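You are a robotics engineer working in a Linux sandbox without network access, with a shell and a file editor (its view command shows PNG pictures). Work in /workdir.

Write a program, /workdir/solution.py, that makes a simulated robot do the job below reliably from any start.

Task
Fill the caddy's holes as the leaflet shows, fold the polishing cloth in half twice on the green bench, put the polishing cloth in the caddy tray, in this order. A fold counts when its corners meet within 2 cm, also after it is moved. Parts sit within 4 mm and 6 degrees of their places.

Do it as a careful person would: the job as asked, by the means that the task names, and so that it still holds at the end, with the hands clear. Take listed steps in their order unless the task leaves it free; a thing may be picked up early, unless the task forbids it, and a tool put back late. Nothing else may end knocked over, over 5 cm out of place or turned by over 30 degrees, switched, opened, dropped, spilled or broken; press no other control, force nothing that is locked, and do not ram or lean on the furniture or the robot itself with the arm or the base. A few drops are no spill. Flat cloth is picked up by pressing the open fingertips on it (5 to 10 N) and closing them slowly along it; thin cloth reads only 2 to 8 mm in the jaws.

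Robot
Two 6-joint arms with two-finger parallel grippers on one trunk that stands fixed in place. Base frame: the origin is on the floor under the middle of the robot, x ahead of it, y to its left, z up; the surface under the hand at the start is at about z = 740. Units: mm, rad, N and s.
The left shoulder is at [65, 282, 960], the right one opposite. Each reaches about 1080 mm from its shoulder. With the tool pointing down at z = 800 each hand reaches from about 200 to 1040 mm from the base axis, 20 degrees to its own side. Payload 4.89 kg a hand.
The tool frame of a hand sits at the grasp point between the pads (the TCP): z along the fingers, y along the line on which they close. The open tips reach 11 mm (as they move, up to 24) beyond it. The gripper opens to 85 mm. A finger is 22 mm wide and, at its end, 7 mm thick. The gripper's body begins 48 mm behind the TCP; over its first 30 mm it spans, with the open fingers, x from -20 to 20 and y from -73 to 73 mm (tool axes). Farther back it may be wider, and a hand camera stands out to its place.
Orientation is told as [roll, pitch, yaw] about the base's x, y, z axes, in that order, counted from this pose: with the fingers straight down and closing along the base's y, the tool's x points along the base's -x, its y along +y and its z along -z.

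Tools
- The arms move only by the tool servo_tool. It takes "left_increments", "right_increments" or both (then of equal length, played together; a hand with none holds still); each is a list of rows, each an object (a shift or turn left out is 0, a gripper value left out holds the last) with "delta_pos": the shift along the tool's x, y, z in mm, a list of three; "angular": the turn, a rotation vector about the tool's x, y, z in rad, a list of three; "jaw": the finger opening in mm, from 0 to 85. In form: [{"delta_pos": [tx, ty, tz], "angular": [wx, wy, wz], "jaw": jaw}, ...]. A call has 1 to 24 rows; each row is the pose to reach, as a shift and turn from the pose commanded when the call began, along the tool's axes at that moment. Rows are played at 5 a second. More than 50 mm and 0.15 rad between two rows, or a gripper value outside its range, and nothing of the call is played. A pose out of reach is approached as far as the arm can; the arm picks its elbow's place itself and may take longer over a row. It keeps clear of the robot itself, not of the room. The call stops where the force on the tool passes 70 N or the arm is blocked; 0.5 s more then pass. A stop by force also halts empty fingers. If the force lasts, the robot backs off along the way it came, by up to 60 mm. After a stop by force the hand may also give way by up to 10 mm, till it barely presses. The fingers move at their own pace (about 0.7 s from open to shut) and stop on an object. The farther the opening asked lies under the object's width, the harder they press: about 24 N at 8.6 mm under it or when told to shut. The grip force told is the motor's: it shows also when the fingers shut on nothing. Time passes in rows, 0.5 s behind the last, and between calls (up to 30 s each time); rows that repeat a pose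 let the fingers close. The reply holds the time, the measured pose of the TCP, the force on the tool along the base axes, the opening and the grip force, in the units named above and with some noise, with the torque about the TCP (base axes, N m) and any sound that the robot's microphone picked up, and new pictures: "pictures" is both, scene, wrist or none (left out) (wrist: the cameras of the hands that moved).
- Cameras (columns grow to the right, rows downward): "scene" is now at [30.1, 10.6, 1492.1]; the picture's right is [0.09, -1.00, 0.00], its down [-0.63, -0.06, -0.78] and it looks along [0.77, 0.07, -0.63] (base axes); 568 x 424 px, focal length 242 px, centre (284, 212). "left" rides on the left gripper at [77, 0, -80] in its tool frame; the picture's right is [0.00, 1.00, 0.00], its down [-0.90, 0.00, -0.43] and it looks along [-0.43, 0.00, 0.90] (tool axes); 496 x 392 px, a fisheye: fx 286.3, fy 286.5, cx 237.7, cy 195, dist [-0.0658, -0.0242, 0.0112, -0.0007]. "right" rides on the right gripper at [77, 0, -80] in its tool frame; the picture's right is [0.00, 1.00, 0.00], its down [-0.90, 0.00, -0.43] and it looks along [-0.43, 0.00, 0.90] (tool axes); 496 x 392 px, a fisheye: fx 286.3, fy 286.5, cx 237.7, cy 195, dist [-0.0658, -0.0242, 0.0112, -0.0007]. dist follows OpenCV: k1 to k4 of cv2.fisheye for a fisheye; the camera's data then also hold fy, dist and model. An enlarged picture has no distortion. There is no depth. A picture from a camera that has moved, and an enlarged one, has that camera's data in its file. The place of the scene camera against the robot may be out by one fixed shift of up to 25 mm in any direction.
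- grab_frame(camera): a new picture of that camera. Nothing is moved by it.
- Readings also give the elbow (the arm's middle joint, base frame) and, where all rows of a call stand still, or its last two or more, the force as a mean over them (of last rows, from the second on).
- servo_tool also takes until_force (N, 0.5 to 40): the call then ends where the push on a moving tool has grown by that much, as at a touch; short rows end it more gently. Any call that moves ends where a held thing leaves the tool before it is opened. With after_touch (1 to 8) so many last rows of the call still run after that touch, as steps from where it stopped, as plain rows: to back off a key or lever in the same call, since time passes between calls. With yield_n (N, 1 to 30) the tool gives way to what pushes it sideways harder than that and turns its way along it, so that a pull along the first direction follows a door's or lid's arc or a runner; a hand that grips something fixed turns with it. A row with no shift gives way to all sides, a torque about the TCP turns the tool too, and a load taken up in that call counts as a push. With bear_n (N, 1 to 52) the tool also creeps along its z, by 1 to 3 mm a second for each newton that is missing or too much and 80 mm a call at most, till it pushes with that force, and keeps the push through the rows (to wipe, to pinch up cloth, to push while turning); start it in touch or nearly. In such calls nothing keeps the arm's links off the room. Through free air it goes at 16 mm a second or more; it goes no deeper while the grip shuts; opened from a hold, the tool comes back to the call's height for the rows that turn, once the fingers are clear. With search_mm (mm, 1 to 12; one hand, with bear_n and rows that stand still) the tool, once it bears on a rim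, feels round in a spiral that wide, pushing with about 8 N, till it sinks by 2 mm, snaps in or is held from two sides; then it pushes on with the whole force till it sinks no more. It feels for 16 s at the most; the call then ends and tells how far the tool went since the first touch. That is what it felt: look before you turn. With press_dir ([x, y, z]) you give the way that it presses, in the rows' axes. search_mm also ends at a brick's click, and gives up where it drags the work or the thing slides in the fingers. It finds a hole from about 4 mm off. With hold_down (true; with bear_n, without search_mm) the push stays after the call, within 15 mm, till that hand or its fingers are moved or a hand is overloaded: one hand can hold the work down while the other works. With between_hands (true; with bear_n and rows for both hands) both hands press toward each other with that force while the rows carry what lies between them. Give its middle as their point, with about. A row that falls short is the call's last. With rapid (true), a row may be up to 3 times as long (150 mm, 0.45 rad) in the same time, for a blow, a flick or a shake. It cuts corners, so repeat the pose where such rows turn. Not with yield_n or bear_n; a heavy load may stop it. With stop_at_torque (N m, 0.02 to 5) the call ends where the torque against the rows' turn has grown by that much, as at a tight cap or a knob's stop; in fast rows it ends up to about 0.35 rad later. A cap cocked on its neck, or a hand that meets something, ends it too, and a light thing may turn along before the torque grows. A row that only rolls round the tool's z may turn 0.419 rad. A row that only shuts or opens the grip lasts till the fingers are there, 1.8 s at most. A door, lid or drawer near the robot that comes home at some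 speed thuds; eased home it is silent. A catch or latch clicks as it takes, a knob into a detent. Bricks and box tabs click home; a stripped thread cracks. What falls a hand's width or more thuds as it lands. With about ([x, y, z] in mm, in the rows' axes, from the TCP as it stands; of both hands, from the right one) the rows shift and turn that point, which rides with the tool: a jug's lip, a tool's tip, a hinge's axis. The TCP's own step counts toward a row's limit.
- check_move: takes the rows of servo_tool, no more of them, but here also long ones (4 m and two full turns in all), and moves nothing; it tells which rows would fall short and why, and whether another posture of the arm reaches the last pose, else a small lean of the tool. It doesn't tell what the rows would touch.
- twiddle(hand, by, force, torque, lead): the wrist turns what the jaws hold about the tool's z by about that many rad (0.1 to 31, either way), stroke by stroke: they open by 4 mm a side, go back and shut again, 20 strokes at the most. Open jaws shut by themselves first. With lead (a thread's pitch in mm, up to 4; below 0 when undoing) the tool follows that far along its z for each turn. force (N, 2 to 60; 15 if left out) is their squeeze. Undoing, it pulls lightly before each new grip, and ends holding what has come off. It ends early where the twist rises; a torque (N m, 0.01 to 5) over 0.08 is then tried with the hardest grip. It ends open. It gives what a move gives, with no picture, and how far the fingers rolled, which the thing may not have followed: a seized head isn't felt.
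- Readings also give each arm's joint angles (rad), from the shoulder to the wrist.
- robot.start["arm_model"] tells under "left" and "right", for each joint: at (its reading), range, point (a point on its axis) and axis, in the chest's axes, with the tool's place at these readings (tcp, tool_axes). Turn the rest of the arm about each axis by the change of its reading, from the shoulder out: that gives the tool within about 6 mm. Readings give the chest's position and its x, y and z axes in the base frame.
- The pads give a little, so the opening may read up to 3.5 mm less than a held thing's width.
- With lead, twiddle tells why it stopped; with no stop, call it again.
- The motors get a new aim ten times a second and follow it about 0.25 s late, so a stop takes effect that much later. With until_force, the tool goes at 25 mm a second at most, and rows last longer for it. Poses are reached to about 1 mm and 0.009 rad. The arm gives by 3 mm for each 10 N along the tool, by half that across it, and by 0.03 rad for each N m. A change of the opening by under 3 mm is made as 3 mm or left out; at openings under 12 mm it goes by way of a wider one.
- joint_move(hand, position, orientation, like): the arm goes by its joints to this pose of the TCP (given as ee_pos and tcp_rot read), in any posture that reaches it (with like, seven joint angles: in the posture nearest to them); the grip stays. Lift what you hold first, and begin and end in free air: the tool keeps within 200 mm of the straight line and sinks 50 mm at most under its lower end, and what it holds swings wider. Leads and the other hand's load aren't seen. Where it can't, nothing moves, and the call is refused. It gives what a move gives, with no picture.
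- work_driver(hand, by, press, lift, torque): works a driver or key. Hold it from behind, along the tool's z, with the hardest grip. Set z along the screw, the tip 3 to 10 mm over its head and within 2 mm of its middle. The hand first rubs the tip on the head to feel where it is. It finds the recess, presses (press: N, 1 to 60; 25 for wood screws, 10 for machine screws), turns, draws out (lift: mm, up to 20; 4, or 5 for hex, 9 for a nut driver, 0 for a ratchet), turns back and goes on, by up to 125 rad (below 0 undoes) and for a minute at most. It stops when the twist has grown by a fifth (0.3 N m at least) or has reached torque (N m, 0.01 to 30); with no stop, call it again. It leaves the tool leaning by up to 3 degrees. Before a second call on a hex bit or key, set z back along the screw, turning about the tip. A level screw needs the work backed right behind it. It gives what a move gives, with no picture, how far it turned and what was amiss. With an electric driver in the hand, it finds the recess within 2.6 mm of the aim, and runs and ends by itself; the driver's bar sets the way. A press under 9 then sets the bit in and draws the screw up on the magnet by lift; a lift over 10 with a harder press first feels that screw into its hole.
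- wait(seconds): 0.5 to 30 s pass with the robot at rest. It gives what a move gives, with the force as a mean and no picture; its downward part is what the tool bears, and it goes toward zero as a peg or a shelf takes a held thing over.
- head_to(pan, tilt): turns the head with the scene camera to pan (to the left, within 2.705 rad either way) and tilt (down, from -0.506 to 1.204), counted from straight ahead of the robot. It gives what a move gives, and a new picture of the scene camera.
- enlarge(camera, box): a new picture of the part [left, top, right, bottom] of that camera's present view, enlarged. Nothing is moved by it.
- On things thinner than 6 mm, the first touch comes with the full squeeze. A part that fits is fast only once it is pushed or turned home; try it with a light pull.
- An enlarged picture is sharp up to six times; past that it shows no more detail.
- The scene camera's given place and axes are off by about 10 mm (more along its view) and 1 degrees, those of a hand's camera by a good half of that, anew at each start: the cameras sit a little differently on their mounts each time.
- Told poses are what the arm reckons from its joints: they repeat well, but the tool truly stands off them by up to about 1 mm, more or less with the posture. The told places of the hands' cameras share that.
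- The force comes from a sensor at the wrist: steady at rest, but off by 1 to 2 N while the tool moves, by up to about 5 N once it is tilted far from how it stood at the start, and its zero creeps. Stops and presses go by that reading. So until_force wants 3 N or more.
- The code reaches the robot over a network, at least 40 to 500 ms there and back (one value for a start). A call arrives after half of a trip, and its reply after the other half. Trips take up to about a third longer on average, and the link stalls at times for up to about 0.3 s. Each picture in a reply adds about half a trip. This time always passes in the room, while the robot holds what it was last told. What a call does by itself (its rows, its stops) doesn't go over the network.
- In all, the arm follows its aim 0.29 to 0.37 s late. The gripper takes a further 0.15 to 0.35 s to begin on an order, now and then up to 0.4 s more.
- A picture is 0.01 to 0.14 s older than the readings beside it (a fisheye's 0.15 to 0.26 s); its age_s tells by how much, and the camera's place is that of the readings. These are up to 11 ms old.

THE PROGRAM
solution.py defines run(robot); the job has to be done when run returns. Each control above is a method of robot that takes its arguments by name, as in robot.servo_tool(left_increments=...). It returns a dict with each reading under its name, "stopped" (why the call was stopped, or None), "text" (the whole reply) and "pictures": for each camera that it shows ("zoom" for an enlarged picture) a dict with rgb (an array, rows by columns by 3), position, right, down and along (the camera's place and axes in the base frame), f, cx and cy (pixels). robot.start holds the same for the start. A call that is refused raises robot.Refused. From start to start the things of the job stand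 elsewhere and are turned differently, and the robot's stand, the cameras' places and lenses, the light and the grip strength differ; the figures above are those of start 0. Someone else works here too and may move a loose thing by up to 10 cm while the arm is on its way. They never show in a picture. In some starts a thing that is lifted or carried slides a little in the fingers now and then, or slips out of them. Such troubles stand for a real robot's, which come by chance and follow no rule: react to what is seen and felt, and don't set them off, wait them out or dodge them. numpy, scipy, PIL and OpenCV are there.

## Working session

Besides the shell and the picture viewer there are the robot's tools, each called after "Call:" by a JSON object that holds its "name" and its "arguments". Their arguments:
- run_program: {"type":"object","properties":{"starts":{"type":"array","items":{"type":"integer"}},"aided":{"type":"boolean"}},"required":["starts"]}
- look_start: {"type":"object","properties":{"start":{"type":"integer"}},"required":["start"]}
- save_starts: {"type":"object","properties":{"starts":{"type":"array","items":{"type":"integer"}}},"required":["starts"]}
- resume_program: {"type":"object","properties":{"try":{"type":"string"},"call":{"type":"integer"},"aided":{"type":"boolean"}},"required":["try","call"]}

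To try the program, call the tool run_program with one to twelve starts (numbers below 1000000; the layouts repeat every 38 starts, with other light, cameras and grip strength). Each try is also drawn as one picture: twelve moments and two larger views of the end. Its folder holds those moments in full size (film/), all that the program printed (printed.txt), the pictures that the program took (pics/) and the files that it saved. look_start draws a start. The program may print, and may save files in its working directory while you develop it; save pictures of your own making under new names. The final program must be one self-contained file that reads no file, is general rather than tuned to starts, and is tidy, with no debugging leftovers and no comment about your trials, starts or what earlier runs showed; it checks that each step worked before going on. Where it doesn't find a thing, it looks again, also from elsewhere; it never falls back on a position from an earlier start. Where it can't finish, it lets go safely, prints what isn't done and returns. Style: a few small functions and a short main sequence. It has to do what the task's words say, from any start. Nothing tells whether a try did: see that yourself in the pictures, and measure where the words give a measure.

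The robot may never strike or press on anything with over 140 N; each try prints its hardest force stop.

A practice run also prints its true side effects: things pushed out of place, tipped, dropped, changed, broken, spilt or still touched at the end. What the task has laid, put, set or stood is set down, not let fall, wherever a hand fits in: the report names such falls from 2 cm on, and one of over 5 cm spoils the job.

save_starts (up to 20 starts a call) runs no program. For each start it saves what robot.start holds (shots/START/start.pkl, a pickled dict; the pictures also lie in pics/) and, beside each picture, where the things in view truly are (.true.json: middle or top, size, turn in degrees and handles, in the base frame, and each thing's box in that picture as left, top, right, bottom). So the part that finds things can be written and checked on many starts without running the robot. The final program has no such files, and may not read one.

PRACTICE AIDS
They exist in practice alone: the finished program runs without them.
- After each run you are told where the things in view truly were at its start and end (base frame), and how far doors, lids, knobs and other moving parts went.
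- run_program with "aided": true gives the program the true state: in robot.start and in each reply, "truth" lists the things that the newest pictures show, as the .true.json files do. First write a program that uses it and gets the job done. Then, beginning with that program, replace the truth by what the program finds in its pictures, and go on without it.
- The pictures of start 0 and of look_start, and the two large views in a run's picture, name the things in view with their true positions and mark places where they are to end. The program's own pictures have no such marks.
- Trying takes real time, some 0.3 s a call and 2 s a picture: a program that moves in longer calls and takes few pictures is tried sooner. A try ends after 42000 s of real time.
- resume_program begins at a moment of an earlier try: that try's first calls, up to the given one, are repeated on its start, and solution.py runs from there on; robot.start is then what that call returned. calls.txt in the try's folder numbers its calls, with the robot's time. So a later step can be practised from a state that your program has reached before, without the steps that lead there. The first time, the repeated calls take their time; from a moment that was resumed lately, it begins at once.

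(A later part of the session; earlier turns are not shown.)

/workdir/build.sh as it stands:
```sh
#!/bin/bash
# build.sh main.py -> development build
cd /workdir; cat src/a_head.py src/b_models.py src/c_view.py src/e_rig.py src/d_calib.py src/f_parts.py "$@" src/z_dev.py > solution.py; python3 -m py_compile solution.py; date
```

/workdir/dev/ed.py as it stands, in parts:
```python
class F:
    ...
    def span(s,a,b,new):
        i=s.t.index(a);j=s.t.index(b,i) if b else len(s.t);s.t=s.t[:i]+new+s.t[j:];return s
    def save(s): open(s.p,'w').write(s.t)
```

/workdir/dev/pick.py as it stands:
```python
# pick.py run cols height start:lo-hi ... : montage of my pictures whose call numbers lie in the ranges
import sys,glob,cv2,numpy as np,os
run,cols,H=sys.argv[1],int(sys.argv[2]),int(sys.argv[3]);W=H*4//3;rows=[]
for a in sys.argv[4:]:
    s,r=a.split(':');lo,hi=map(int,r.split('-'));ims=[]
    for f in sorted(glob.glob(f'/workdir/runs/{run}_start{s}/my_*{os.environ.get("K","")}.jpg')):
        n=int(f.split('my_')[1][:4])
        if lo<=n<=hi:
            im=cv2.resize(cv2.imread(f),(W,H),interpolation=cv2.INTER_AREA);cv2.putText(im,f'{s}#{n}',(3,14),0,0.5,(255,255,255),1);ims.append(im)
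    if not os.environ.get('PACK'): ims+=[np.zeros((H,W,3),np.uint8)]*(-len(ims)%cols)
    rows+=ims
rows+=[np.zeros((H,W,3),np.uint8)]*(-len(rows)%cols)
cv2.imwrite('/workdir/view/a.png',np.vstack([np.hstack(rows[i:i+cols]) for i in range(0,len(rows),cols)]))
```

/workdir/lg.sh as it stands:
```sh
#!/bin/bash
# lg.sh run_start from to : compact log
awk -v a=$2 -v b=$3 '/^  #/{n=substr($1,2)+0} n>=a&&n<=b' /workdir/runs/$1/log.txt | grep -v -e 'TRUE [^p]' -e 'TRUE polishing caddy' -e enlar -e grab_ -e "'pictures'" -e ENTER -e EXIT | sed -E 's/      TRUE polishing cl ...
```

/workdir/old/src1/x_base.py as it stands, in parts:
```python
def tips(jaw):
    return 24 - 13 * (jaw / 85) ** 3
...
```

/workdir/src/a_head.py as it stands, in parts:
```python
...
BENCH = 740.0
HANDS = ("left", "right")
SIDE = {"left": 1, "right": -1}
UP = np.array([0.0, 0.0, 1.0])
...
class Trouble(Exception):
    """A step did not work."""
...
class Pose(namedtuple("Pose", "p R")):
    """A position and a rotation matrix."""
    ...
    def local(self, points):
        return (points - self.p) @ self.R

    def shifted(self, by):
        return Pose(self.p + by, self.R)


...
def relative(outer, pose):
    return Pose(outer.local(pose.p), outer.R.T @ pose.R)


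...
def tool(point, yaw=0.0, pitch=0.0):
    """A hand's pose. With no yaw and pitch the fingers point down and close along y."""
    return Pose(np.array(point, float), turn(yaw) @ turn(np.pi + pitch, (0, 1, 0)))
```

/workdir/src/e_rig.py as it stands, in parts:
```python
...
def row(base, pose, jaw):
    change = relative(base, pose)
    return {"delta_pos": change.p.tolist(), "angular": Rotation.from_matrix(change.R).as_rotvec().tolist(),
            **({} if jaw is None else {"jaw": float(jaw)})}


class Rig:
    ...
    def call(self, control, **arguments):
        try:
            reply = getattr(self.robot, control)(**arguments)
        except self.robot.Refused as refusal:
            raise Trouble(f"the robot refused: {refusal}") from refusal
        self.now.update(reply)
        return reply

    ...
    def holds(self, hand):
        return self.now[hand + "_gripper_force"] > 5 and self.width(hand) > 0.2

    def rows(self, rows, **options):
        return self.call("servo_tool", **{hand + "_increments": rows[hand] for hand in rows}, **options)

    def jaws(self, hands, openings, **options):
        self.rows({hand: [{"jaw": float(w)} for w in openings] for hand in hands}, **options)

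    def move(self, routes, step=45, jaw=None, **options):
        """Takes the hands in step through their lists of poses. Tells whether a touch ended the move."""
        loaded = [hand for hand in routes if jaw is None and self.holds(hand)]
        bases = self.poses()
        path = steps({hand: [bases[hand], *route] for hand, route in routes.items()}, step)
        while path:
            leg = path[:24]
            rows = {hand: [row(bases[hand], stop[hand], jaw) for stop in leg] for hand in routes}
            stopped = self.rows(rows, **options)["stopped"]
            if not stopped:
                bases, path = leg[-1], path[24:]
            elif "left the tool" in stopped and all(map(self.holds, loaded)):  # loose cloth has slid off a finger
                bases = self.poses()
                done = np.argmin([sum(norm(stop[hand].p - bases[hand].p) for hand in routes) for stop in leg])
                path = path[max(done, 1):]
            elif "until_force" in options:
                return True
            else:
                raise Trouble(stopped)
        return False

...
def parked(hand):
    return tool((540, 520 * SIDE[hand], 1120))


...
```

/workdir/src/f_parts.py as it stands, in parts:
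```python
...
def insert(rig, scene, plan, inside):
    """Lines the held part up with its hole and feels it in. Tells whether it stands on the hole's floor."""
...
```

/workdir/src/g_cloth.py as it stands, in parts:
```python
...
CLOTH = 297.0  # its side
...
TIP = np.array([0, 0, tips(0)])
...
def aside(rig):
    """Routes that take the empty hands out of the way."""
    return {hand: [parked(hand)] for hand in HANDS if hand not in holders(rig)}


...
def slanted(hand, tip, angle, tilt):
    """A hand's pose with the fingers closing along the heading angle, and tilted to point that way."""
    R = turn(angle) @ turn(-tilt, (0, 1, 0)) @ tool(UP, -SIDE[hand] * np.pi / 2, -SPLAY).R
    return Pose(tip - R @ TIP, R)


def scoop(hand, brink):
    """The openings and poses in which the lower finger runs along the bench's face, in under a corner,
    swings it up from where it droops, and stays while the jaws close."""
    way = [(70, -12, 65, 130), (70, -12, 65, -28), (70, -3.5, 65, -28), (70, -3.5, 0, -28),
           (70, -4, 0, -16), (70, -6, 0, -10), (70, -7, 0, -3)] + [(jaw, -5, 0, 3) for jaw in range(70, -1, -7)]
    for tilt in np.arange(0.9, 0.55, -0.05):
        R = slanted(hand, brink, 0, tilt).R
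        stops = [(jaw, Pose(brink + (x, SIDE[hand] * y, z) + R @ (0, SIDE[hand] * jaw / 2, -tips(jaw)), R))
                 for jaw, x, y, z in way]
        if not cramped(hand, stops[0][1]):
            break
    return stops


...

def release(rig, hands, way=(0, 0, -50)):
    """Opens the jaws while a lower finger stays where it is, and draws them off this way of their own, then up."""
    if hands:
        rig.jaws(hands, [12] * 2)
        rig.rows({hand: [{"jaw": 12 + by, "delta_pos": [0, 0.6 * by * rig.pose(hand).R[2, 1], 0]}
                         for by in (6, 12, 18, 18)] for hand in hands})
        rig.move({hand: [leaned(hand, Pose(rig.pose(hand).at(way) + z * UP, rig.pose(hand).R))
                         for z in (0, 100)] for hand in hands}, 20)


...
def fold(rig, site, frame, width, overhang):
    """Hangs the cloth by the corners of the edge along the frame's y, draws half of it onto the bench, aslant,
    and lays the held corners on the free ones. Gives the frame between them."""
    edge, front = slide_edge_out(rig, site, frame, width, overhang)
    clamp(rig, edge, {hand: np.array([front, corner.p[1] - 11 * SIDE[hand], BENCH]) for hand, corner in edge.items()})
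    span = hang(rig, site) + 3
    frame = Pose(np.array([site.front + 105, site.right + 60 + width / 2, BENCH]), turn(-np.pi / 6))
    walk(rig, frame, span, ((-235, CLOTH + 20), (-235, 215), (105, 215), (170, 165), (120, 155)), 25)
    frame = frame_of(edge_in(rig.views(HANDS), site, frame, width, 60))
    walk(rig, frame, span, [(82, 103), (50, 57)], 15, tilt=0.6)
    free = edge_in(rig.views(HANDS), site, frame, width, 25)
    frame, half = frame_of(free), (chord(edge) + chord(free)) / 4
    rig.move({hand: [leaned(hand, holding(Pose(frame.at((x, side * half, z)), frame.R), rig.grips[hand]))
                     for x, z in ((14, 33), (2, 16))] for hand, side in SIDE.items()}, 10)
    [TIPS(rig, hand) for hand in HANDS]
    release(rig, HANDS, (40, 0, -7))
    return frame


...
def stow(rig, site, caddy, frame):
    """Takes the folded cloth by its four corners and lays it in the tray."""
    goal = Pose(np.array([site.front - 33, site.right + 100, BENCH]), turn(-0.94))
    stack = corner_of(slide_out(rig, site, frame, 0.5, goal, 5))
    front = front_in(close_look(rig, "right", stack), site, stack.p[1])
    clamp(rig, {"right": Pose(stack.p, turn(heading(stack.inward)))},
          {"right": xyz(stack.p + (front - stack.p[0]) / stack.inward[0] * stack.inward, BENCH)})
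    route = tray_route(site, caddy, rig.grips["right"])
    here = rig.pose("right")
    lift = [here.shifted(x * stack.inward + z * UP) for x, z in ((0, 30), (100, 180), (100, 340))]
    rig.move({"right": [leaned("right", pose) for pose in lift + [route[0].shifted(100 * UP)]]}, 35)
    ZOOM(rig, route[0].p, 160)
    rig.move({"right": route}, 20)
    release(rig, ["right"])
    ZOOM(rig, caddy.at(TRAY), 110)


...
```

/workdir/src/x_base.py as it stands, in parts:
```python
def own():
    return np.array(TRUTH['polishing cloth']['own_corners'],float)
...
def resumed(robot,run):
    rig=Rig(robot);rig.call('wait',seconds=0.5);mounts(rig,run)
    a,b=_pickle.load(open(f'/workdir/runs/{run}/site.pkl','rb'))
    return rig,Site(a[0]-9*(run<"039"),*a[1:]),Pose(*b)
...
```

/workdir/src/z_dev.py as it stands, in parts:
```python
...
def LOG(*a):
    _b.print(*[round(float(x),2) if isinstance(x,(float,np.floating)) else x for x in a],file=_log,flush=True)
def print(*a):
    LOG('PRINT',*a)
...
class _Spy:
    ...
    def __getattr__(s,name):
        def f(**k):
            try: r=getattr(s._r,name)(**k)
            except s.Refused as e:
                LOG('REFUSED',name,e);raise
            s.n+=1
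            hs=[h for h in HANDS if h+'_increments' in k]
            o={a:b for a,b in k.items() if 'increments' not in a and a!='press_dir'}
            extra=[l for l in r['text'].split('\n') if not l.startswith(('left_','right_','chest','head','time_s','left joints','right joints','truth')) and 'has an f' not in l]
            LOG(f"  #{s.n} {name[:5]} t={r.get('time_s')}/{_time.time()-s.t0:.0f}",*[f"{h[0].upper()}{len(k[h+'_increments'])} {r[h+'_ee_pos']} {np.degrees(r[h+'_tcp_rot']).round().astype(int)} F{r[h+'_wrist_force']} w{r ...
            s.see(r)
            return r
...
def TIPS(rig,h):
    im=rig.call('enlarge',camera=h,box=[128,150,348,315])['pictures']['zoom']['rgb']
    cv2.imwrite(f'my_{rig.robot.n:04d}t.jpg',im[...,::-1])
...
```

View /workdir/view/a.png

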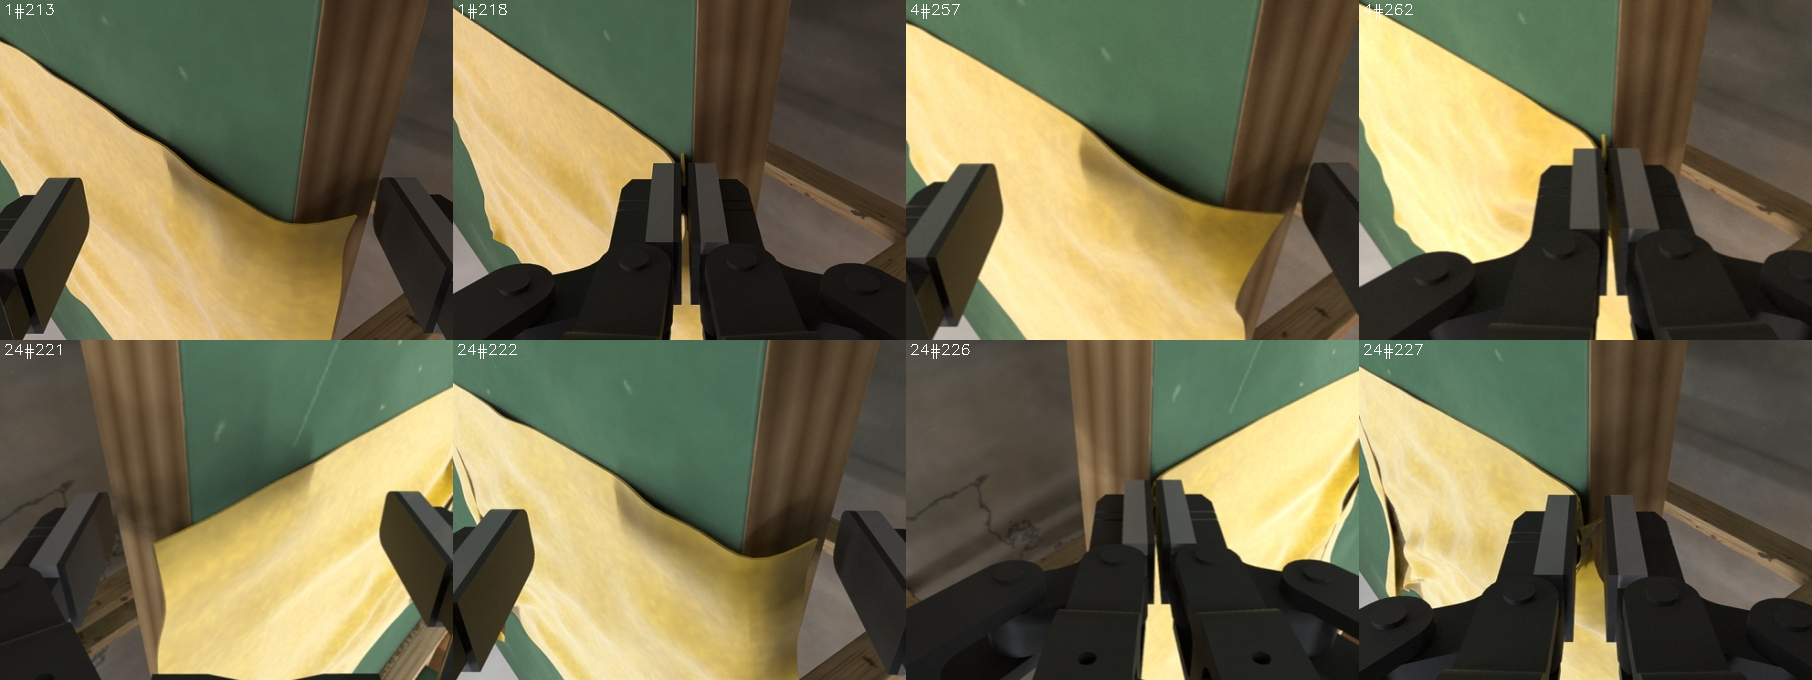

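```bash
cd /workdir && grep -E "^  #(14[2-7]|23[0-4]) " runs/082_start10/log.txt | sed 's/F\[[^]]*\]//g' | cut -c1-330; python3 dev/sites.py 2>&1 | tail -5 | cut -c1-1500; cat dev/sites.py
```

```text
  #142 servo t=344.9/738 L1 [570.1 413.5 867.7] [0 0 0]  w60.5 g0 R1 [570.0 227.1 867.8] [ 0  0 -1]  w60.5 g0 {'pictures': 'wrist'}
  #143 servo t=350.7/742 L24 [526.2 522.5 766.6] [ 52  -4 -96]  w70.4 g0 R24 [526.0 120.4 749.6] [-52  -4  95]  w70.4 g0  left hand out of reach, approached as far as the arm can: row 24 (row 24: the arm would meet the robot's body; short by 17.0 mm and 0.0 rad)
  #144 servo t=351.7/743 L12 [526.1 522.5 766.8] [ 52  -4 -96]  w70.4 g0 R12 [528.9 120.5 749.7] [-52  -4  95]  w70.4 g0  left hand out of reach, approached as far as the arm can: row 1 (row 1: the arm would meet the robot's body; short by 6.0 mm and 0.0 rad)
  #145 enlar t=None/744 {'camera': 'left', 'box': [128, 150, 348, 315]}
  #146 enlar t=None/745 {'camera': 'right', 'box': [128, 150, 348, 315]}
  #147 servo t=353.3/746 L23 [526.3 520.8 766.9] [ 52  -4 -96]  w70.4 g0 R23 [529.5 127.6 750.9] [-52  -4  95]  w70.4 g0  left hand out of reach, approached as far as the arm can: row 2 (row 2: the arm would meet the robot's body; short by 6.0 mm and 0.0 rad)
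  #230 servo t=576.8/1281 L1 [524.3 523.5 769.1] [ 52  -4 -95]  w69.4 g0 R1 [525.8 118.9 750.1] [-52  -4  95]  w70.1 g0  left hand out of reach, approached as far as the arm can: row 1 (row 1: the arm would meet the robot's body; short by 20.0 mm and 0.0 rad)
  #231 servo t=577.7/1281 L12 [525.4 523.5 768.1] [ 52  -4 -95]  w69.4 g0 R12 [527.8 117.9 750.0] [-52  -4  95]  w70.1 g0  left hand out of reach, approached as far as the arm can: row 1 (row 1: the arm would meet the robot's body; short by 6.0 mm and 0.0 rad)
  #232 enlar t=None/1282 {'camera': 'left', 'box': [128, 150, 348, 315]}
  #233 enlar t=None/1283 {'camera': 'right', 'box': [128, 150, 348, 315]}
  #234 servo t=579.1/1284 L23 [525.3 523.4 768.1] [ 52  -4 -95]  w69.4 g0 R23 [528.4 122.3 749.6] [-52  -4  95]  w70.1 g0  left hand out of reach, approached as far as the arm can: row 1 (row 1: the arm would meet the robot's body; short by 4.0 mm and 0.0 rad)
28 528.0 -21 630.0 [ 749. -250.] 160  17 797 c268 |   3 799 c232 |   0 757 c187 |
30 578.0 -46 630.0 [ 780. -303.] -15  22 797 c272 |   9 796 c261 |   0 779 c218 |
31 628.0 -65 580.0 [ 864. -282.] -170  29 800 c261 |  14 801 c232 |   2 800 c195 |
33 578.0 -45 580.0 [ 817. -279.] 28  22 798 c260 |   9 797 c227 |   0 780 c186 |
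35 528.0 -63 580.0 [ 714. -274.] -90  10 797 c315 |   0 787 c276 |   0 730 c229 |
import sys;sys.path.insert(0,'/workdir/dev')
from common import *
NS=lib('g_cloth');globals().update(NS)
def site_of(s):
    T=truth(s);c=T['polishing caddy'];caddy=Pose(xyz(c['centre'],BENCH),turn(np.radians(c['yaw'])))
    places={'caddy':caddy,**{p.name:hole(p,caddy) for p in PARTS}}
    points=obstacles(Scene(places,None,np.zeros(MAP_POINTS.shape[:2])))
    right=(points[:,1]+np.where(points[:,2]>BENCH+70,110,50)).max()
    b=T.get('green bench');front=b['top'][0]-350 if b else 528
    return Site(front,max(right,-90),points),caddy,(b['top'][1]+600 if b else 0)
def lean(p): return np.degrees(np.arccos(-p.R[2,2]))
if __name__=='__main__':
  for s in range(38):
    site,caddy,left=site_of(s)
    P=np.array([site.front-22,site.right+100,BENCH]);a=turn(np.pi/3)[:,0];w=np.cross(a,UP)
    out=[]
    for d in (0,60,120):
        p=leaned('right',tool(P+(290-d)*a+125*w+(0,0,40),np.pi/3+np.pi/2))
        out.append(f'{lean(p):3.0f} {arm_plane("right",p)[1]:.0f} c{clearance("right",p,30,site.points):3.0f} |')
    if site.right>-70 or site.front>560: print(s,site.front,round(site.right),left,caddy.p[:2],round(np.degrees(heading(caddy.R[:,0]))),*out)
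```

```bash
cd /workdir && cat > src/x2.py <<'E'
def feasible(rig,hand,pose):
    r=rig.call('check_move',**{hand+'_increments':[row(rig.pose(hand),p,None) for p in (pose.shifted(130*UP),pose)]})
    t=r['text']
    return 'short' not in t.split('\n')[0] and 'would meet' not in t, t
def run(robot):
    rig,site,caddy=resumed(robot,'082_start1')
    hand='right';brink=np.array([528.5,-39.5,740])
    stops=scoop(hand,brink)
    for first, last, step in ((0, 2, 35), (2, 4, 8)):
        rig.move({hand: [pose for _, pose in stops[first:last]]}, step, jaw=70)
    for jaw,pose in stops[4:8]:
        rig.move({hand:[pose]},4,jaw=70);TIPS(rig,hand)
    R=stops[0][1].R
    def at(jaw): return Pose(brink+(-5,0,3)+R@(0,SIDE[hand]*jaw/2,-tips(jaw)),R)
    for js in (np.arange(66.5,27,-3.5),(24.5,21,17.5),(14,10.5),(7,3.5,0,0,0)):
        rig.rows({hand:[row(rig.pose(hand),at(j+3.5),j) for j in js]+[row(rig.pose(hand),at(js[-1]),js[-1])]});TIPS(rig,hand)
    _b.print(rig.pose(hand).local(own()[1]).round())
    rig.jaws([hand],[40,40]);rig.move({hand:[rig.pose(hand).shifted((-40,0,0)),rig.pose(hand).shifted((-40,0,200))]})
    rig.move(aside(rig))
    LOG(feasible(rig,'left',scoop('left',np.array([528,456,740]))[1][1]))
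    LOG(feasible(rig,'left',scoop('left',np.array([528,256,740]))[1][1]))
E
./build.sh src/g_cloth.py src/x_base.py src/x2.py
```

```text
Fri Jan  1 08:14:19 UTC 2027
```

Call:
{"name": "resume_program", "arguments": {"try": "082_start1", "call": 209, "aided": true}}

```text
start 1: the program ran to its end; ended at 533 s after 23 calls; force stops 0; side effects: none; picture: runs/083_start1/film.png
truly, at the start (base frame, mm): polishing caddy middle [732.0, -385.0, 754.0], turned -54.0 degrees; shellac bottle middle [827.0, -121.0, 798.0], turned 151.0 degrees; oil dropper middle [768.0, 4.0, 791.0], turned 133.0 degrees; beeswax jar middle [903.0, 161.0, 767.0], turned -93.0 degrees; cork block middle [791.0, 176.0, 762.0], turned 156.0 degrees; polishing cloth middle [660.0, 210.0, 758.0], its own corners [[662.0, 303.0, 741.0], [723.0, 209.0, 743.0], [606.0, 122.0, 741.0], [660.0, 145.0, 785.0]], 19% lying open; green bench top [878.0, -20.0, 740.0], turned -90.0 degrees; caddy tray top [700.0, -408.0, 746.0], turned -54.0 degrees
truly, at the end (base frame, mm): polishing caddy middle [730.0, -385.0, 754.0], turned -54.0 degrees; shellac bottle middle [773.0, -257.0, 804.0], turned 142.0 degrees; oil dropper middle [801.0, -297.0, 797.0], turned 79.0 degrees; beeswax jar middle [832.0, -342.0, 773.0], turned -132.0 degrees; cork block middle [868.0, -389.0, 768.0], turned 125.0 degrees; polishing cloth middle [658.0, 96.0, 741.0], its own corners [[515.0, 238.0, 749.0], [518.0, -49.0, 730.0], [799.0, -52.0, 750.0], [799.0, 240.0, 748.0]], 96% lying open; green bench top [878.0, -20.0, 740.0], turned -90.0 degrees; caddy tray top [699.0, -408.0, 746.0], turned -54.0 degrees
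[ 9.  1. 23.]
CRASH                                ~^^^^^^^^^^^^^
KeyError: 'left_ee_pos'

real 68
```

```bash
cd /workdir && ./lg.sh 083_start1 1 24 | cut -c1-100 ; tail -4 runs/083_start1/log.txt | cut -c1-600; PACK=1 K='[t]' python3 dev/pick.py 083 4 340 1:1-40
```

```text
  #1 wait t=498/1 {'seconds': 0.5}
  #2 R24 [525 -106 749] [-52  -4  95] w70 
  #3 R10 [533 -42 749] [-52  -4  95] w70 
  #4 R4 [533 -41 761] [-52  -4  96] w70 
  #6 R2 [531 -41 767] [-52  -4  95] w70 
   T 515,238,749 | 517,-49,735 | 803,-48,751 | 798,241,743
  #8 R2 [531 -41 774] [-52  -4  95] w70 
   T 515,238,749 | 519,-49,741 | 803,-48,751 | 798,241,743
  #10 R2 [531 -42 780] [-52  -4  95] w70 
   T 515,238,749 | 521,-50,748 | 803,-48,751 | 798,241,743
  #12 R13 [514 -41 768] [-52  -4  96] w28 
   T 515,238,749 | 523,-49,747 | 803,-48,751 | 798,241,743
  #14 R4 [510 -43 764] [-52  -4  96] w17 
   T 515,238,749 | 522,-49,748 | 803,-48,751 | 798,241,743
  #16 R3 [507 -42 762] [-52  -4  95] w10  stopped in row 3 (right hand): the held thing left the too
   T 515,238,749 | 525,-47,740 | 799,-52,750 | 799,240,747
  #18 R6 [504 -42 758] [-52  -4  95] w1.6 
   T 515,238,749 | 523,-48,743 | 799,-52,750 | 799,240,748
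  #20 R2 [504 -42 758] [-52  -4  95] w39 
   T 515,238,749 | 518,-49,730 | 799,-52,750 | 799,240,748
  #21 R6 [465 -42 957] [-52  -4  95] w39 
  #22 L19 [539 520 1119] a0 w60 R19 [541 -519 1120] a0 w39 
CRASH Traceback (most recent call last):
  File "solution.py",line 1510,in run
    try: _run(spy)
         ~~~~^^^^^
  File "solution.py",line 1471,in run
    LOG(feasible(rig,'left',scoop('left',np.array([528,456,740]))[1][1]))
        ~~~~~~~~^^^^^^^^^^^^^^^^^^^^^^^^^^^^^^^^^^^^^^^^^^^^^^^^^^^^^^^^
  File "solution.py",line 1453,in feasible
    r=rig.call('check_move',**{hand+'_increments':[row(rig.pose(hand),p,None) for p in (pose.shifted
  File "solution.py",line 371,in call
    reply = getattr(self.robot,control)(**arguments)
  File "solution.py",line 1503,in f
    LOG(f"  #{s.n} {name[:5]} t={r.get('time_s')}/{_time.time()-s.t0:.0f}",*[f"{h[0].upper()}{len(k[
                                                                                                    
KeyError: 'left_ee_pos'

    LOG(f"  #{s.n} {name[:5]} t={r.get('time_s')}/{_time.time()-s.t0:.0f}",*[f"{h[0].upper()}{len(k[h+'_increments'])} {r[h+'_ee_pos']} {np.degrees(r[h+'_tcp_rot']).round().astype(int)} F{r[h+'_wrist_force']} w{r[h+'_grip_width']} g{r[h+'_gripper_force']:.0f}".replace(', ',' ') for h in hs],o or '',*[e.replace('the force on the tool changed by as much as was asked','touch').replace("; the commanded pose now lies on the row's line, as far along as the tool got",'')[:230] for e in extra])
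                                                                                                                        ~^^^^^^^^^^^^^
KeyError: 'left_ee_pos'
```

View /workdir/view/a.png

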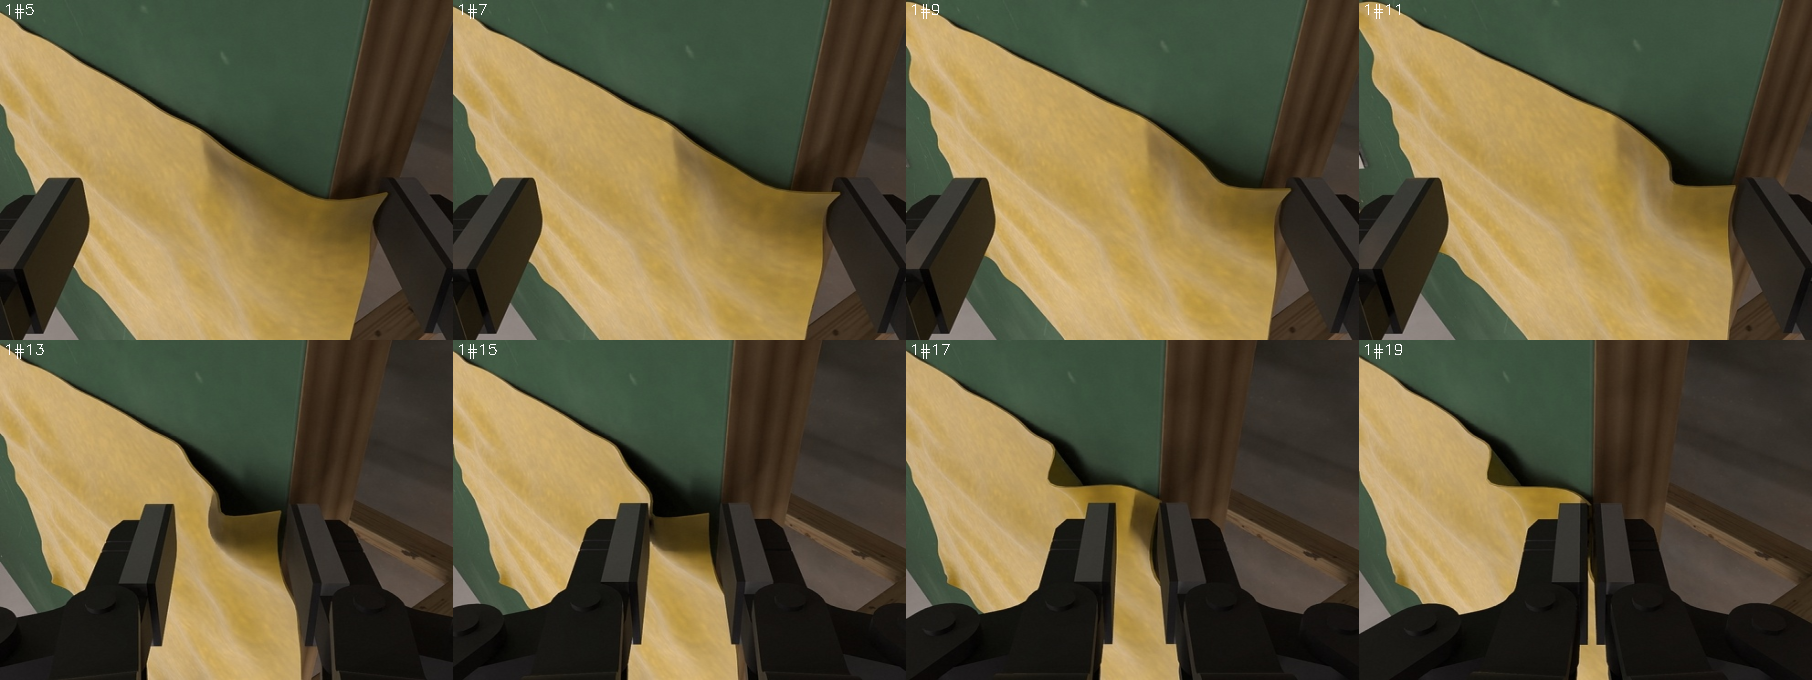

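```bash
cd /workdir && cat > src/x2.py <<'E'
def feasible(rig,hand,pose):
    t=rig.robot._r.check_move(**{hand+'_increments':[row(rig.pose(hand),p,None) for p in (pose.shifted(130*UP),pose)]})['text']
    return t
def run(robot):
    rig,site,caddy=resumed(robot,'082_start1')
    hand='right';brink=np.array([528.5,-39.5,740])
    R=slanted(hand,brink,0,np.radians(72)).R
    def at(jaw,x=-5,y=0,z=3): return Pose(brink+(x,SIDE[hand]*y,z)+R@(0,SIDE[hand]*jaw/2,-tips(jaw)),R)
    rig.move({hand:[at(70,-12,65,130),at(70,-12,65,-28)]},35,jaw=70)
    rig.move({hand:[at(70,-3.5,65,-28),at(70,-3.5,0,-28)]},8,jaw=70)
    for x,z in ((-4,-16),(-6,-10),(-7,-3),(-5,3)):
        rig.move({hand:[at(70,x,0,z)]},4,jaw=70);TIPS(rig,hand)
    for js in (np.arange(66.5,27,-3.5),(24.5,21,17.5),(14,10.5),(7,3.5,0,0,0)):
        rig.rows({hand:[row(rig.pose(hand),at(j+3.5),j) for j in js]+[row(rig.pose(hand),at(js[-1]),js[-1])]});TIPS(rig,hand)
    _b.print(rig.pose(hand).local(own()[1]).round())
    rig.jaws([hand],[40,40]);rig.move({hand:[rig.pose(hand).shifted((-40,0,0)),rig.pose(hand).shifted((-40,0,200))]})
    rig.move({'left':[tool((600,250,900))],'right':[parked('right')]})
    for front in (528,578):
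      for y in (-100,40,170,230,300,380,460,530):
        for tilt in (30,40,50,60,70,80):
            brink=np.array([front,y,740.]);R=slanted('left',brink,0,np.radians(tilt)).R
            p=Pose(brink+(-8,0,-10)-R@TIP,R)
            LOG('FEAS',front,y,tilt,feasible(rig,'left',p).replace('\n',' ')[:400])
E
./build.sh src/g_cloth.py src/x_base.py src/x2.py
```

```text
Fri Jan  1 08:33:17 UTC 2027
```

Call:
{"name": "resume_program", "arguments": {"try": "082_start1", "call": 209, "aided": true}}

```text
start 1: the program ran to its end; ended at 546 s after 119 calls; force stops 0; side effects: none; picture: runs/084_start1/film.png
truly, at the start (base frame, mm): polishing caddy middle [732.0, -385.0, 754.0], turned -54.0 degrees; shellac bottle middle [827.0, -121.0, 798.0], turned 151.0 degrees; oil dropper middle [768.0, 4.0, 791.0], turned 133.0 degrees; beeswax jar middle [903.0, 161.0, 767.0], turned -93.0 degrees; cork block middle [791.0, 176.0, 762.0], turned 156.0 degrees; polishing cloth middle [660.0, 210.0, 758.0], its own corners [[662.0, 303.0, 741.0], [723.0, 209.0, 743.0], [606.0, 122.0, 741.0], [660.0, 145.0, 785.0]], 19% lying open; green bench top [878.0, -20.0, 740.0], turned -90.0 degrees; caddy tray top [700.0, -408.0, 746.0], turned -54.0 degrees
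truly, at the end (base frame, mm): polishing caddy middle [730.0, -385.0, 754.0], turned -54.0 degrees; shellac bottle middle [773.0, -257.0, 804.0], turned 142.0 degrees; oil dropper middle [801.0, -297.0, 797.0], turned 79.0 degrees; beeswax jar middle [832.0, -342.0, 773.0], turned -132.0 degrees; cork block middle [868.0, -389.0, 768.0], turned 125.0 degrees; polishing cloth middle [659.0, 97.0, 742.0], its own corners [[515.0, 238.0, 749.0], [518.0, -50.0, 730.0], [803.0, -48.0, 751.0], [798.0, 241.0, 743.0]], 96% lying open; green bench top [878.0, -20.0, 740.0], turned -90.0 degrees; caddy tray top [699.0, -408.0, 746.0], turned -54.0 degrees
[ 9.  0. 14.]
real 73
```

```bash
cd /workdir && grep FEAS runs/084_start1/log.txt | sed -n '19p;23p'; python3 - <<'E'
import re
T={}
for l in open('/workdir/runs/084_start1/log.txt'):
    if l.startswith('FEAS'):
        w=l.split();m=re.findall(r'row (\d): ([^;]*); short by ([\d.]+)',l)
        T.setdefault((w[1],w[2]),[]).append(w[3]+':'+(','.join(f'{a}{b.split()[-1][0]}{float(c):.0f}' for a,b,c in m) or 'ok'))
for k,v in T.items(): print(*k,*v)
E
PACK=1 K='[t]' python3 dev/pick.py 084 4 260 1:1-40
```

```text
FEAS 528 230 30 every row is in reach
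FEAS 528 230 70 left hand would fall short: row 2 (row 2: joint 4 at its end (1 is at the shoulder); short by 110.0 mm and 0.0 rad; another posture of the arm reaches the last pose)
528 -100 30:1a33 40:1a68 50:1a97 60:1a115 70:1a122 80:1a122
528 40 30:ok 40:ok 50:ok 60:2a41 70:2a95 80:1a10
528 170 30:ok 40:ok 50:ok 60:ok 70:2s22 80:1s3
528 230 30:ok 40:ok 50:ok 60:ok 70:2s110 80:1s9
528 300 30:ok 40:ok 50:ok 60:2b108 70:1s7 80:1s20
528 380 30:ok 40:ok 50:2b62 60:1b13 70:1b27 80:1s39
528 460 30:ok 40:ok 50:2b49 60:1b32 70:1b44 80:1b65
528 530 30:ok 40:ok 50:2b12 60:2b89 70:1b54 80:1b84
578 -100 30:ok 40:1a26 50:1a55 60:1a71 70:1a33 80:1a64
578 40 30:ok 40:ok 50:ok 60:2a23 70:2a83 80:1a5
578 170 30:ok 40:ok 50:ok 60:ok 70:ok 80:2s94
578 230 30:ok 40:ok 50:ok 60:ok 70:2s22 80:1s3
578 300 30:ok 40:ok 50:ok 60:ok 70:2s87 80:1s10
578 380 30:ok 40:ok 50:ok 60:ok 70:2s95 80:1s24
578 460 30:ok 40:ok 50:ok 60:2b61 70:2b123 80:1s32
578 530 30:ok 40:ok 50:ok 60:2b54 70:2b114 80:1b47
```

View /workdir/view/a.png

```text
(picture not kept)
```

```bash
cd /workdir && cat > src/x2.py <<'E'
def run(robot):
    rig,site,caddy=resumed(robot,'082_start1')
    rig.move({'left':[parked('left')]})
    hand='right';brink=np.array([528.5,-39.5,740])
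    for tilt,gap in ((45,70),(45,14)):
        R=slanted(hand,brink,0,np.radians(tilt)).R
        def at(jaw,x=-5,y=0,z=3): return Pose(brink+(x,SIDE[hand]*y,z)+R@(0,SIDE[hand]*jaw/2,-tips(jaw)),R)
        def close(js,y): rig.rows({hand:[row(rig.pose(hand),at(j+3.5,y=y),j) for j in js]+[row(rig.pose(hand),at(js[-1],y=y),js[-1])]});TIPS(rig,hand)
        rig.move({hand:[at(70,-30,-65,130),at(70,-30,-65,-28)]},35,jaw=70)
        rig.move({hand:[at(70,-3.5,-65,-28)]},8,jaw=70)
        rig.move({hand:[at(70,x,-65,z) for x,z in ((-4,-16),(-6,-10),(-7,-3),(-5,3))]},4,jaw=70);TIPS(rig,hand)
        if gap<70: close(np.arange(66.5,gap-1,-3.5),-65)
        for y in (-35,-18,0):
            rig.move({hand:[at(gap,y=y)]},4,jaw=gap);TIPS(rig,hand)
        if gap==70: close(np.arange(66.5,13,-3.5),0)
        close((10.5,7,3.5,0,0,0),0)
        _b.print(rig.pose(hand).local(own()[1]).round())
        rig.jaws([hand],[40,40]);rig.move({hand:[rig.pose(hand).shifted((-40,0,0)),rig.pose(hand).shifted((-40,0,100))]})
        _b.print(own()[1])
E
./build.sh src/g_cloth.py src/x_base.py src/x2.py
```

```text
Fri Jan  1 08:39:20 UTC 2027
```

Call:
{"name": "resume_program", "arguments": {"try": "082_start1", "call": 209, "aided": true}}

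```text
start 1: the program ran to its end; ended at 553 s after 34 calls; force stops 0; side effects: none; picture: runs/085_start1/film.png
truly, at the start (base frame, mm): polishing caddy middle [732.0, -385.0, 754.0], turned -54.0 degrees; shellac bottle middle [827.0, -121.0, 798.0], turned 151.0 degrees; oil dropper middle [768.0, 4.0, 791.0], turned 133.0 degrees; beeswax jar middle [903.0, 161.0, 767.0], turned -93.0 degrees; cork block middle [791.0, 176.0, 762.0], turned 156.0 degrees; polishing cloth middle [660.0, 210.0, 758.0], its own corners [[662.0, 303.0, 741.0], [723.0, 209.0, 743.0], [606.0, 122.0, 741.0], [660.0, 145.0, 785.0]], 19% lying open; green bench top [878.0, -20.0, 740.0], turned -90.0 degrees; caddy tray top [700.0, -408.0, 746.0], turned -54.0 degrees
truly, at the end (base frame, mm): polishing caddy middle [730.0, -385.0, 754.0], turned -54.0 degrees; shellac bottle middle [773.0, -257.0, 804.0], turned 142.0 degrees; oil dropper middle [801.0, -297.0, 797.0], turned 79.0 degrees; beeswax jar middle [832.0, -342.0, 773.0], turned -132.0 degrees; cork block middle [868.0, -389.0, 768.0], turned 125.0 degrees; polishing cloth middle [659.0, 96.0, 741.0], its own corners [[515.0, 238.0, 749.0], [515.0, -51.0, 731.0], [803.0, -49.0, 751.0], [799.0, 241.0, 743.0]], 96% lying open; green bench top [878.0, -20.0, 740.0], turned -90.0 degrees; caddy tray top [699.0, -408.0, 746.0], turned -54.0 degrees
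[ 9. -0. 11.]
[516. -50. 731.]
[8. 0. 9.]
[515. -51. 731.]
real 113
```

```bash
cd /workdir && PACK=1 K='[t]' python3 dev/pick.py 085 6 230 1:1-60; grep -c reach runs/085_start1/log.txt
```

```text
0
```

View /workdir/view/a.png

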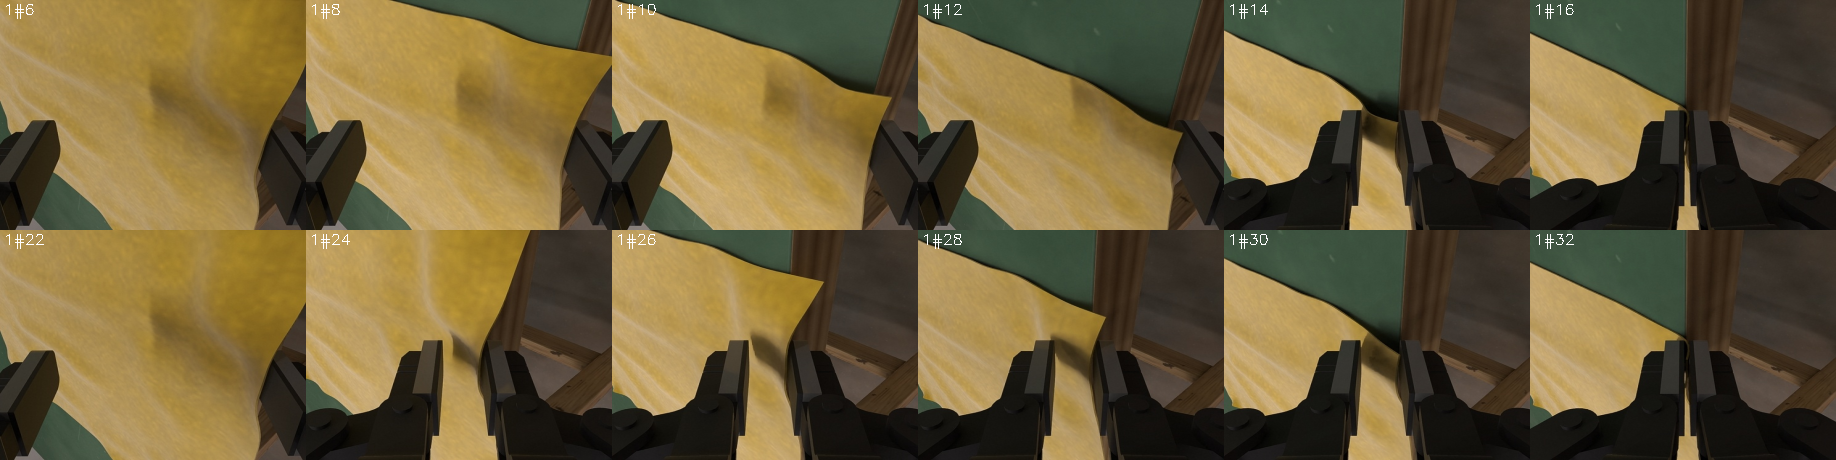

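```bash
cd /workdir && python3 - <<'E'
import sys;sys.path.insert(0,'dev');from ed import F
f=F('g_cloth.py')
f.span("def scoop(","def release(",'''def scooping(hand, tip, tilt, jaw=70):
    """The pose of a hand that points at the bench, with the tip of its lower finger here."""
    R = slanted(hand, tip, 0, tilt).R
    return Pose(tip + R @ (0, SIDE[hand] * jaw / 2, -tips(jaw)), R)


def scoop(hand, brink, jut, run, tilt):
    """The way on which the lower finger gets under the jutting edge, lifts it and runs along it to the corner.
    Met from below, a curled corner would be doubled under."""
    way = [(-jut - 9, run, 130), (-jut - 9, run, -28), (-3.5, run, -28), (-4, run, -16), (-6, run, -10),
           (-7, run, -3), (-5, run, 3), (-5, 0, 3)]
    return [scooping(hand, brink + (x, -SIDE[hand] * y, z), tilt) for x, y, z in way]


def clamp(rig, corners, brinks, runs):
    """Takes corners, or stacks of them, by their faces at these points of the bench's edge."""
    for tilt in np.arange(0.9, 0.45, -0.05):
        routes = {hand: scoop(hand, brink, brink[0] - corners[hand].p[0], run, tilt)
                  for (hand, brink), run in zip(brinks.items(), runs)}
        if rig.can_move(routes):
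            break
    LOG('TILT',tilt)
    rig.move({hand: route[:2] for hand, route in routes.items()}, 35, jaw=70)
    [TIPS(rig, hand) for hand in corners]
    rig.move({hand: route[2:] for hand, route in routes.items()}, 4, jaw=70)
    rig.rows({hand: [row(rig.pose(hand), scooping(hand, brink + (-5, 0, 3), tilt, jaw), max(jaw - 3.5, 0))
                     for jaw in np.linspace(70, 0, 21)] for hand, brink in brinks.items()})
    rig.jaws(corners, [0] * 3)
    [TIPS(rig, hand) for hand in corners]
    for hand, corner in corners.items():
        if not rig.holds(hand):
            raise Trouble("the fingers have missed the cloth")
        rig.grips[hand] = relative(rig.pose(hand), corner)


''')
f.rep('''    clamp(rig, edge, {hand: np.array([front, corner.p[1] - 11 * SIDE[hand], BENCH]) for hand, corner in edge.items()})
''','''    clamp(rig, edge, {hand: np.array([front, corner.p[1] - 11 * SIDE[hand], BENCH]) for hand, corner in edge.items()},
          (60, 60) if width == CLOTH else (35, 0))
''')
f.rep("* stack.inward, BENCH)})","* stack.inward, BENCH)}, [0])")
f.save()
F('e_rig.py').rep('''    def move(self, routes''','''    def can_move(self, routes):
        rows = {hand + "_increments": [row(self.pose(hand), pose, None) for pose in routes[hand]] for hand in routes}
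        return "fall short" not in self.call("check_move", **rows)["text"]

    def move(self, routes''').save()
F('z_dev.py').rep("hs=[h for h in HANDS if h+'_increments' in k]","hs=[h for h in HANDS if h+'_increments' in k and name!='check_move']").save()
E
tail -3 runs/084_start1/calls.txt; ./lg.sh 082_start20 196 226 | cut -c1-150 | grep -v "^   T"; PACK=1 K='[sz]' python3 dev/pick.py 082 7 200 20:86-240
```

```text
326 545.5 s check_move
327 545.7 s check_move
328 545.9 s check_move
  #197 L24 [843 357 775] [  0  -7 -90] w1.7 R24 [843 19 775] [ 0 -7 90] w1.7 
  #198 L2 [842 358 774] [  0  -7 -90] w12 
  #199 L4 [842 358 774] [  0  -7 -90] w30 
  #200 L9 [842 364 924] [  0  -7 -90] w30 
  #201 L12 [752 212 1172] [ 0  3 -6] w30 
SHEET 0.44 (847,31) d0 (866,353) d10 (637,180) d43
  #203 L8 [682 183 849] a5 w30 
CLOSE [637 180] (637,181) d35 off[ 2. 12.]
  #205 L4 [641 181 797] a5 w44 
  #206 L7 [641 181 766] a5 F[0.4 0.1 -0.2] w44 {'until_force': 6}
  #207 L18 [641 180 763] a5 F[-1.0 0.6 7.3] w2.0 {'bear_n': 7}
  #208 L2 [641 180 766] a5 w2.0 
  #209 L16 [601 309 1090] [  0  -7 -90] w2.0 R16 [601 53 1091] [ 0 -7 90] w1.7 
  #210 L2 [601 311 1091] [  0  -7 -90] F[0.0 0.6 -1.1] w2.0 R2 [602 51 1090] [ 0 -7 90] F[0.3 0.8 -0.5] w1.7 {'until_force': 3}
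SPAN 254 False
  #212 L24 [862 301 814] [  0  -7 -90] w2.0 R24 [858 40 813] [-5 -9 91] w1.7 
  #213 L2 [902 301 774] [  0  -7 -90] w2.0 R2 [897 40 775] [-8 -9 91] w1.7 
  #214 R2 [897 40 774] [ -8 -10  91] w11 
  #215 R4 [898 40 773] [ -8 -10  91] w29 
  #216 R9 [891 31 922] [-10 -10  91] w29 
  #217 R9 [664 149 1158] [  0 -12  34] w29 
SHEET 0.4 (918,294) d11 (654,238) d15 (895,35) d25
  #219 R16 [540 -520 1121] a0 w29 
  #220 L24 [516 90 1083] a-90 w2.0 
  #221 L21 [867 422 774] a-90 w2.0 
  #222 R16 [665 149 1158] [  0 -11  34] w29 
SHEET 0.19 (881,421) d5 (869,216) d19 (758,291) d51 (815,216) d91
  #224 R2 [684 214 1137] [  0 -20  37] w29 
SHEET 0.19 (881,418) d2 (868,215) d19 (759,289) d41 (814,216) d91
  #226 L2 [867 422 774] a-90 w11 
```

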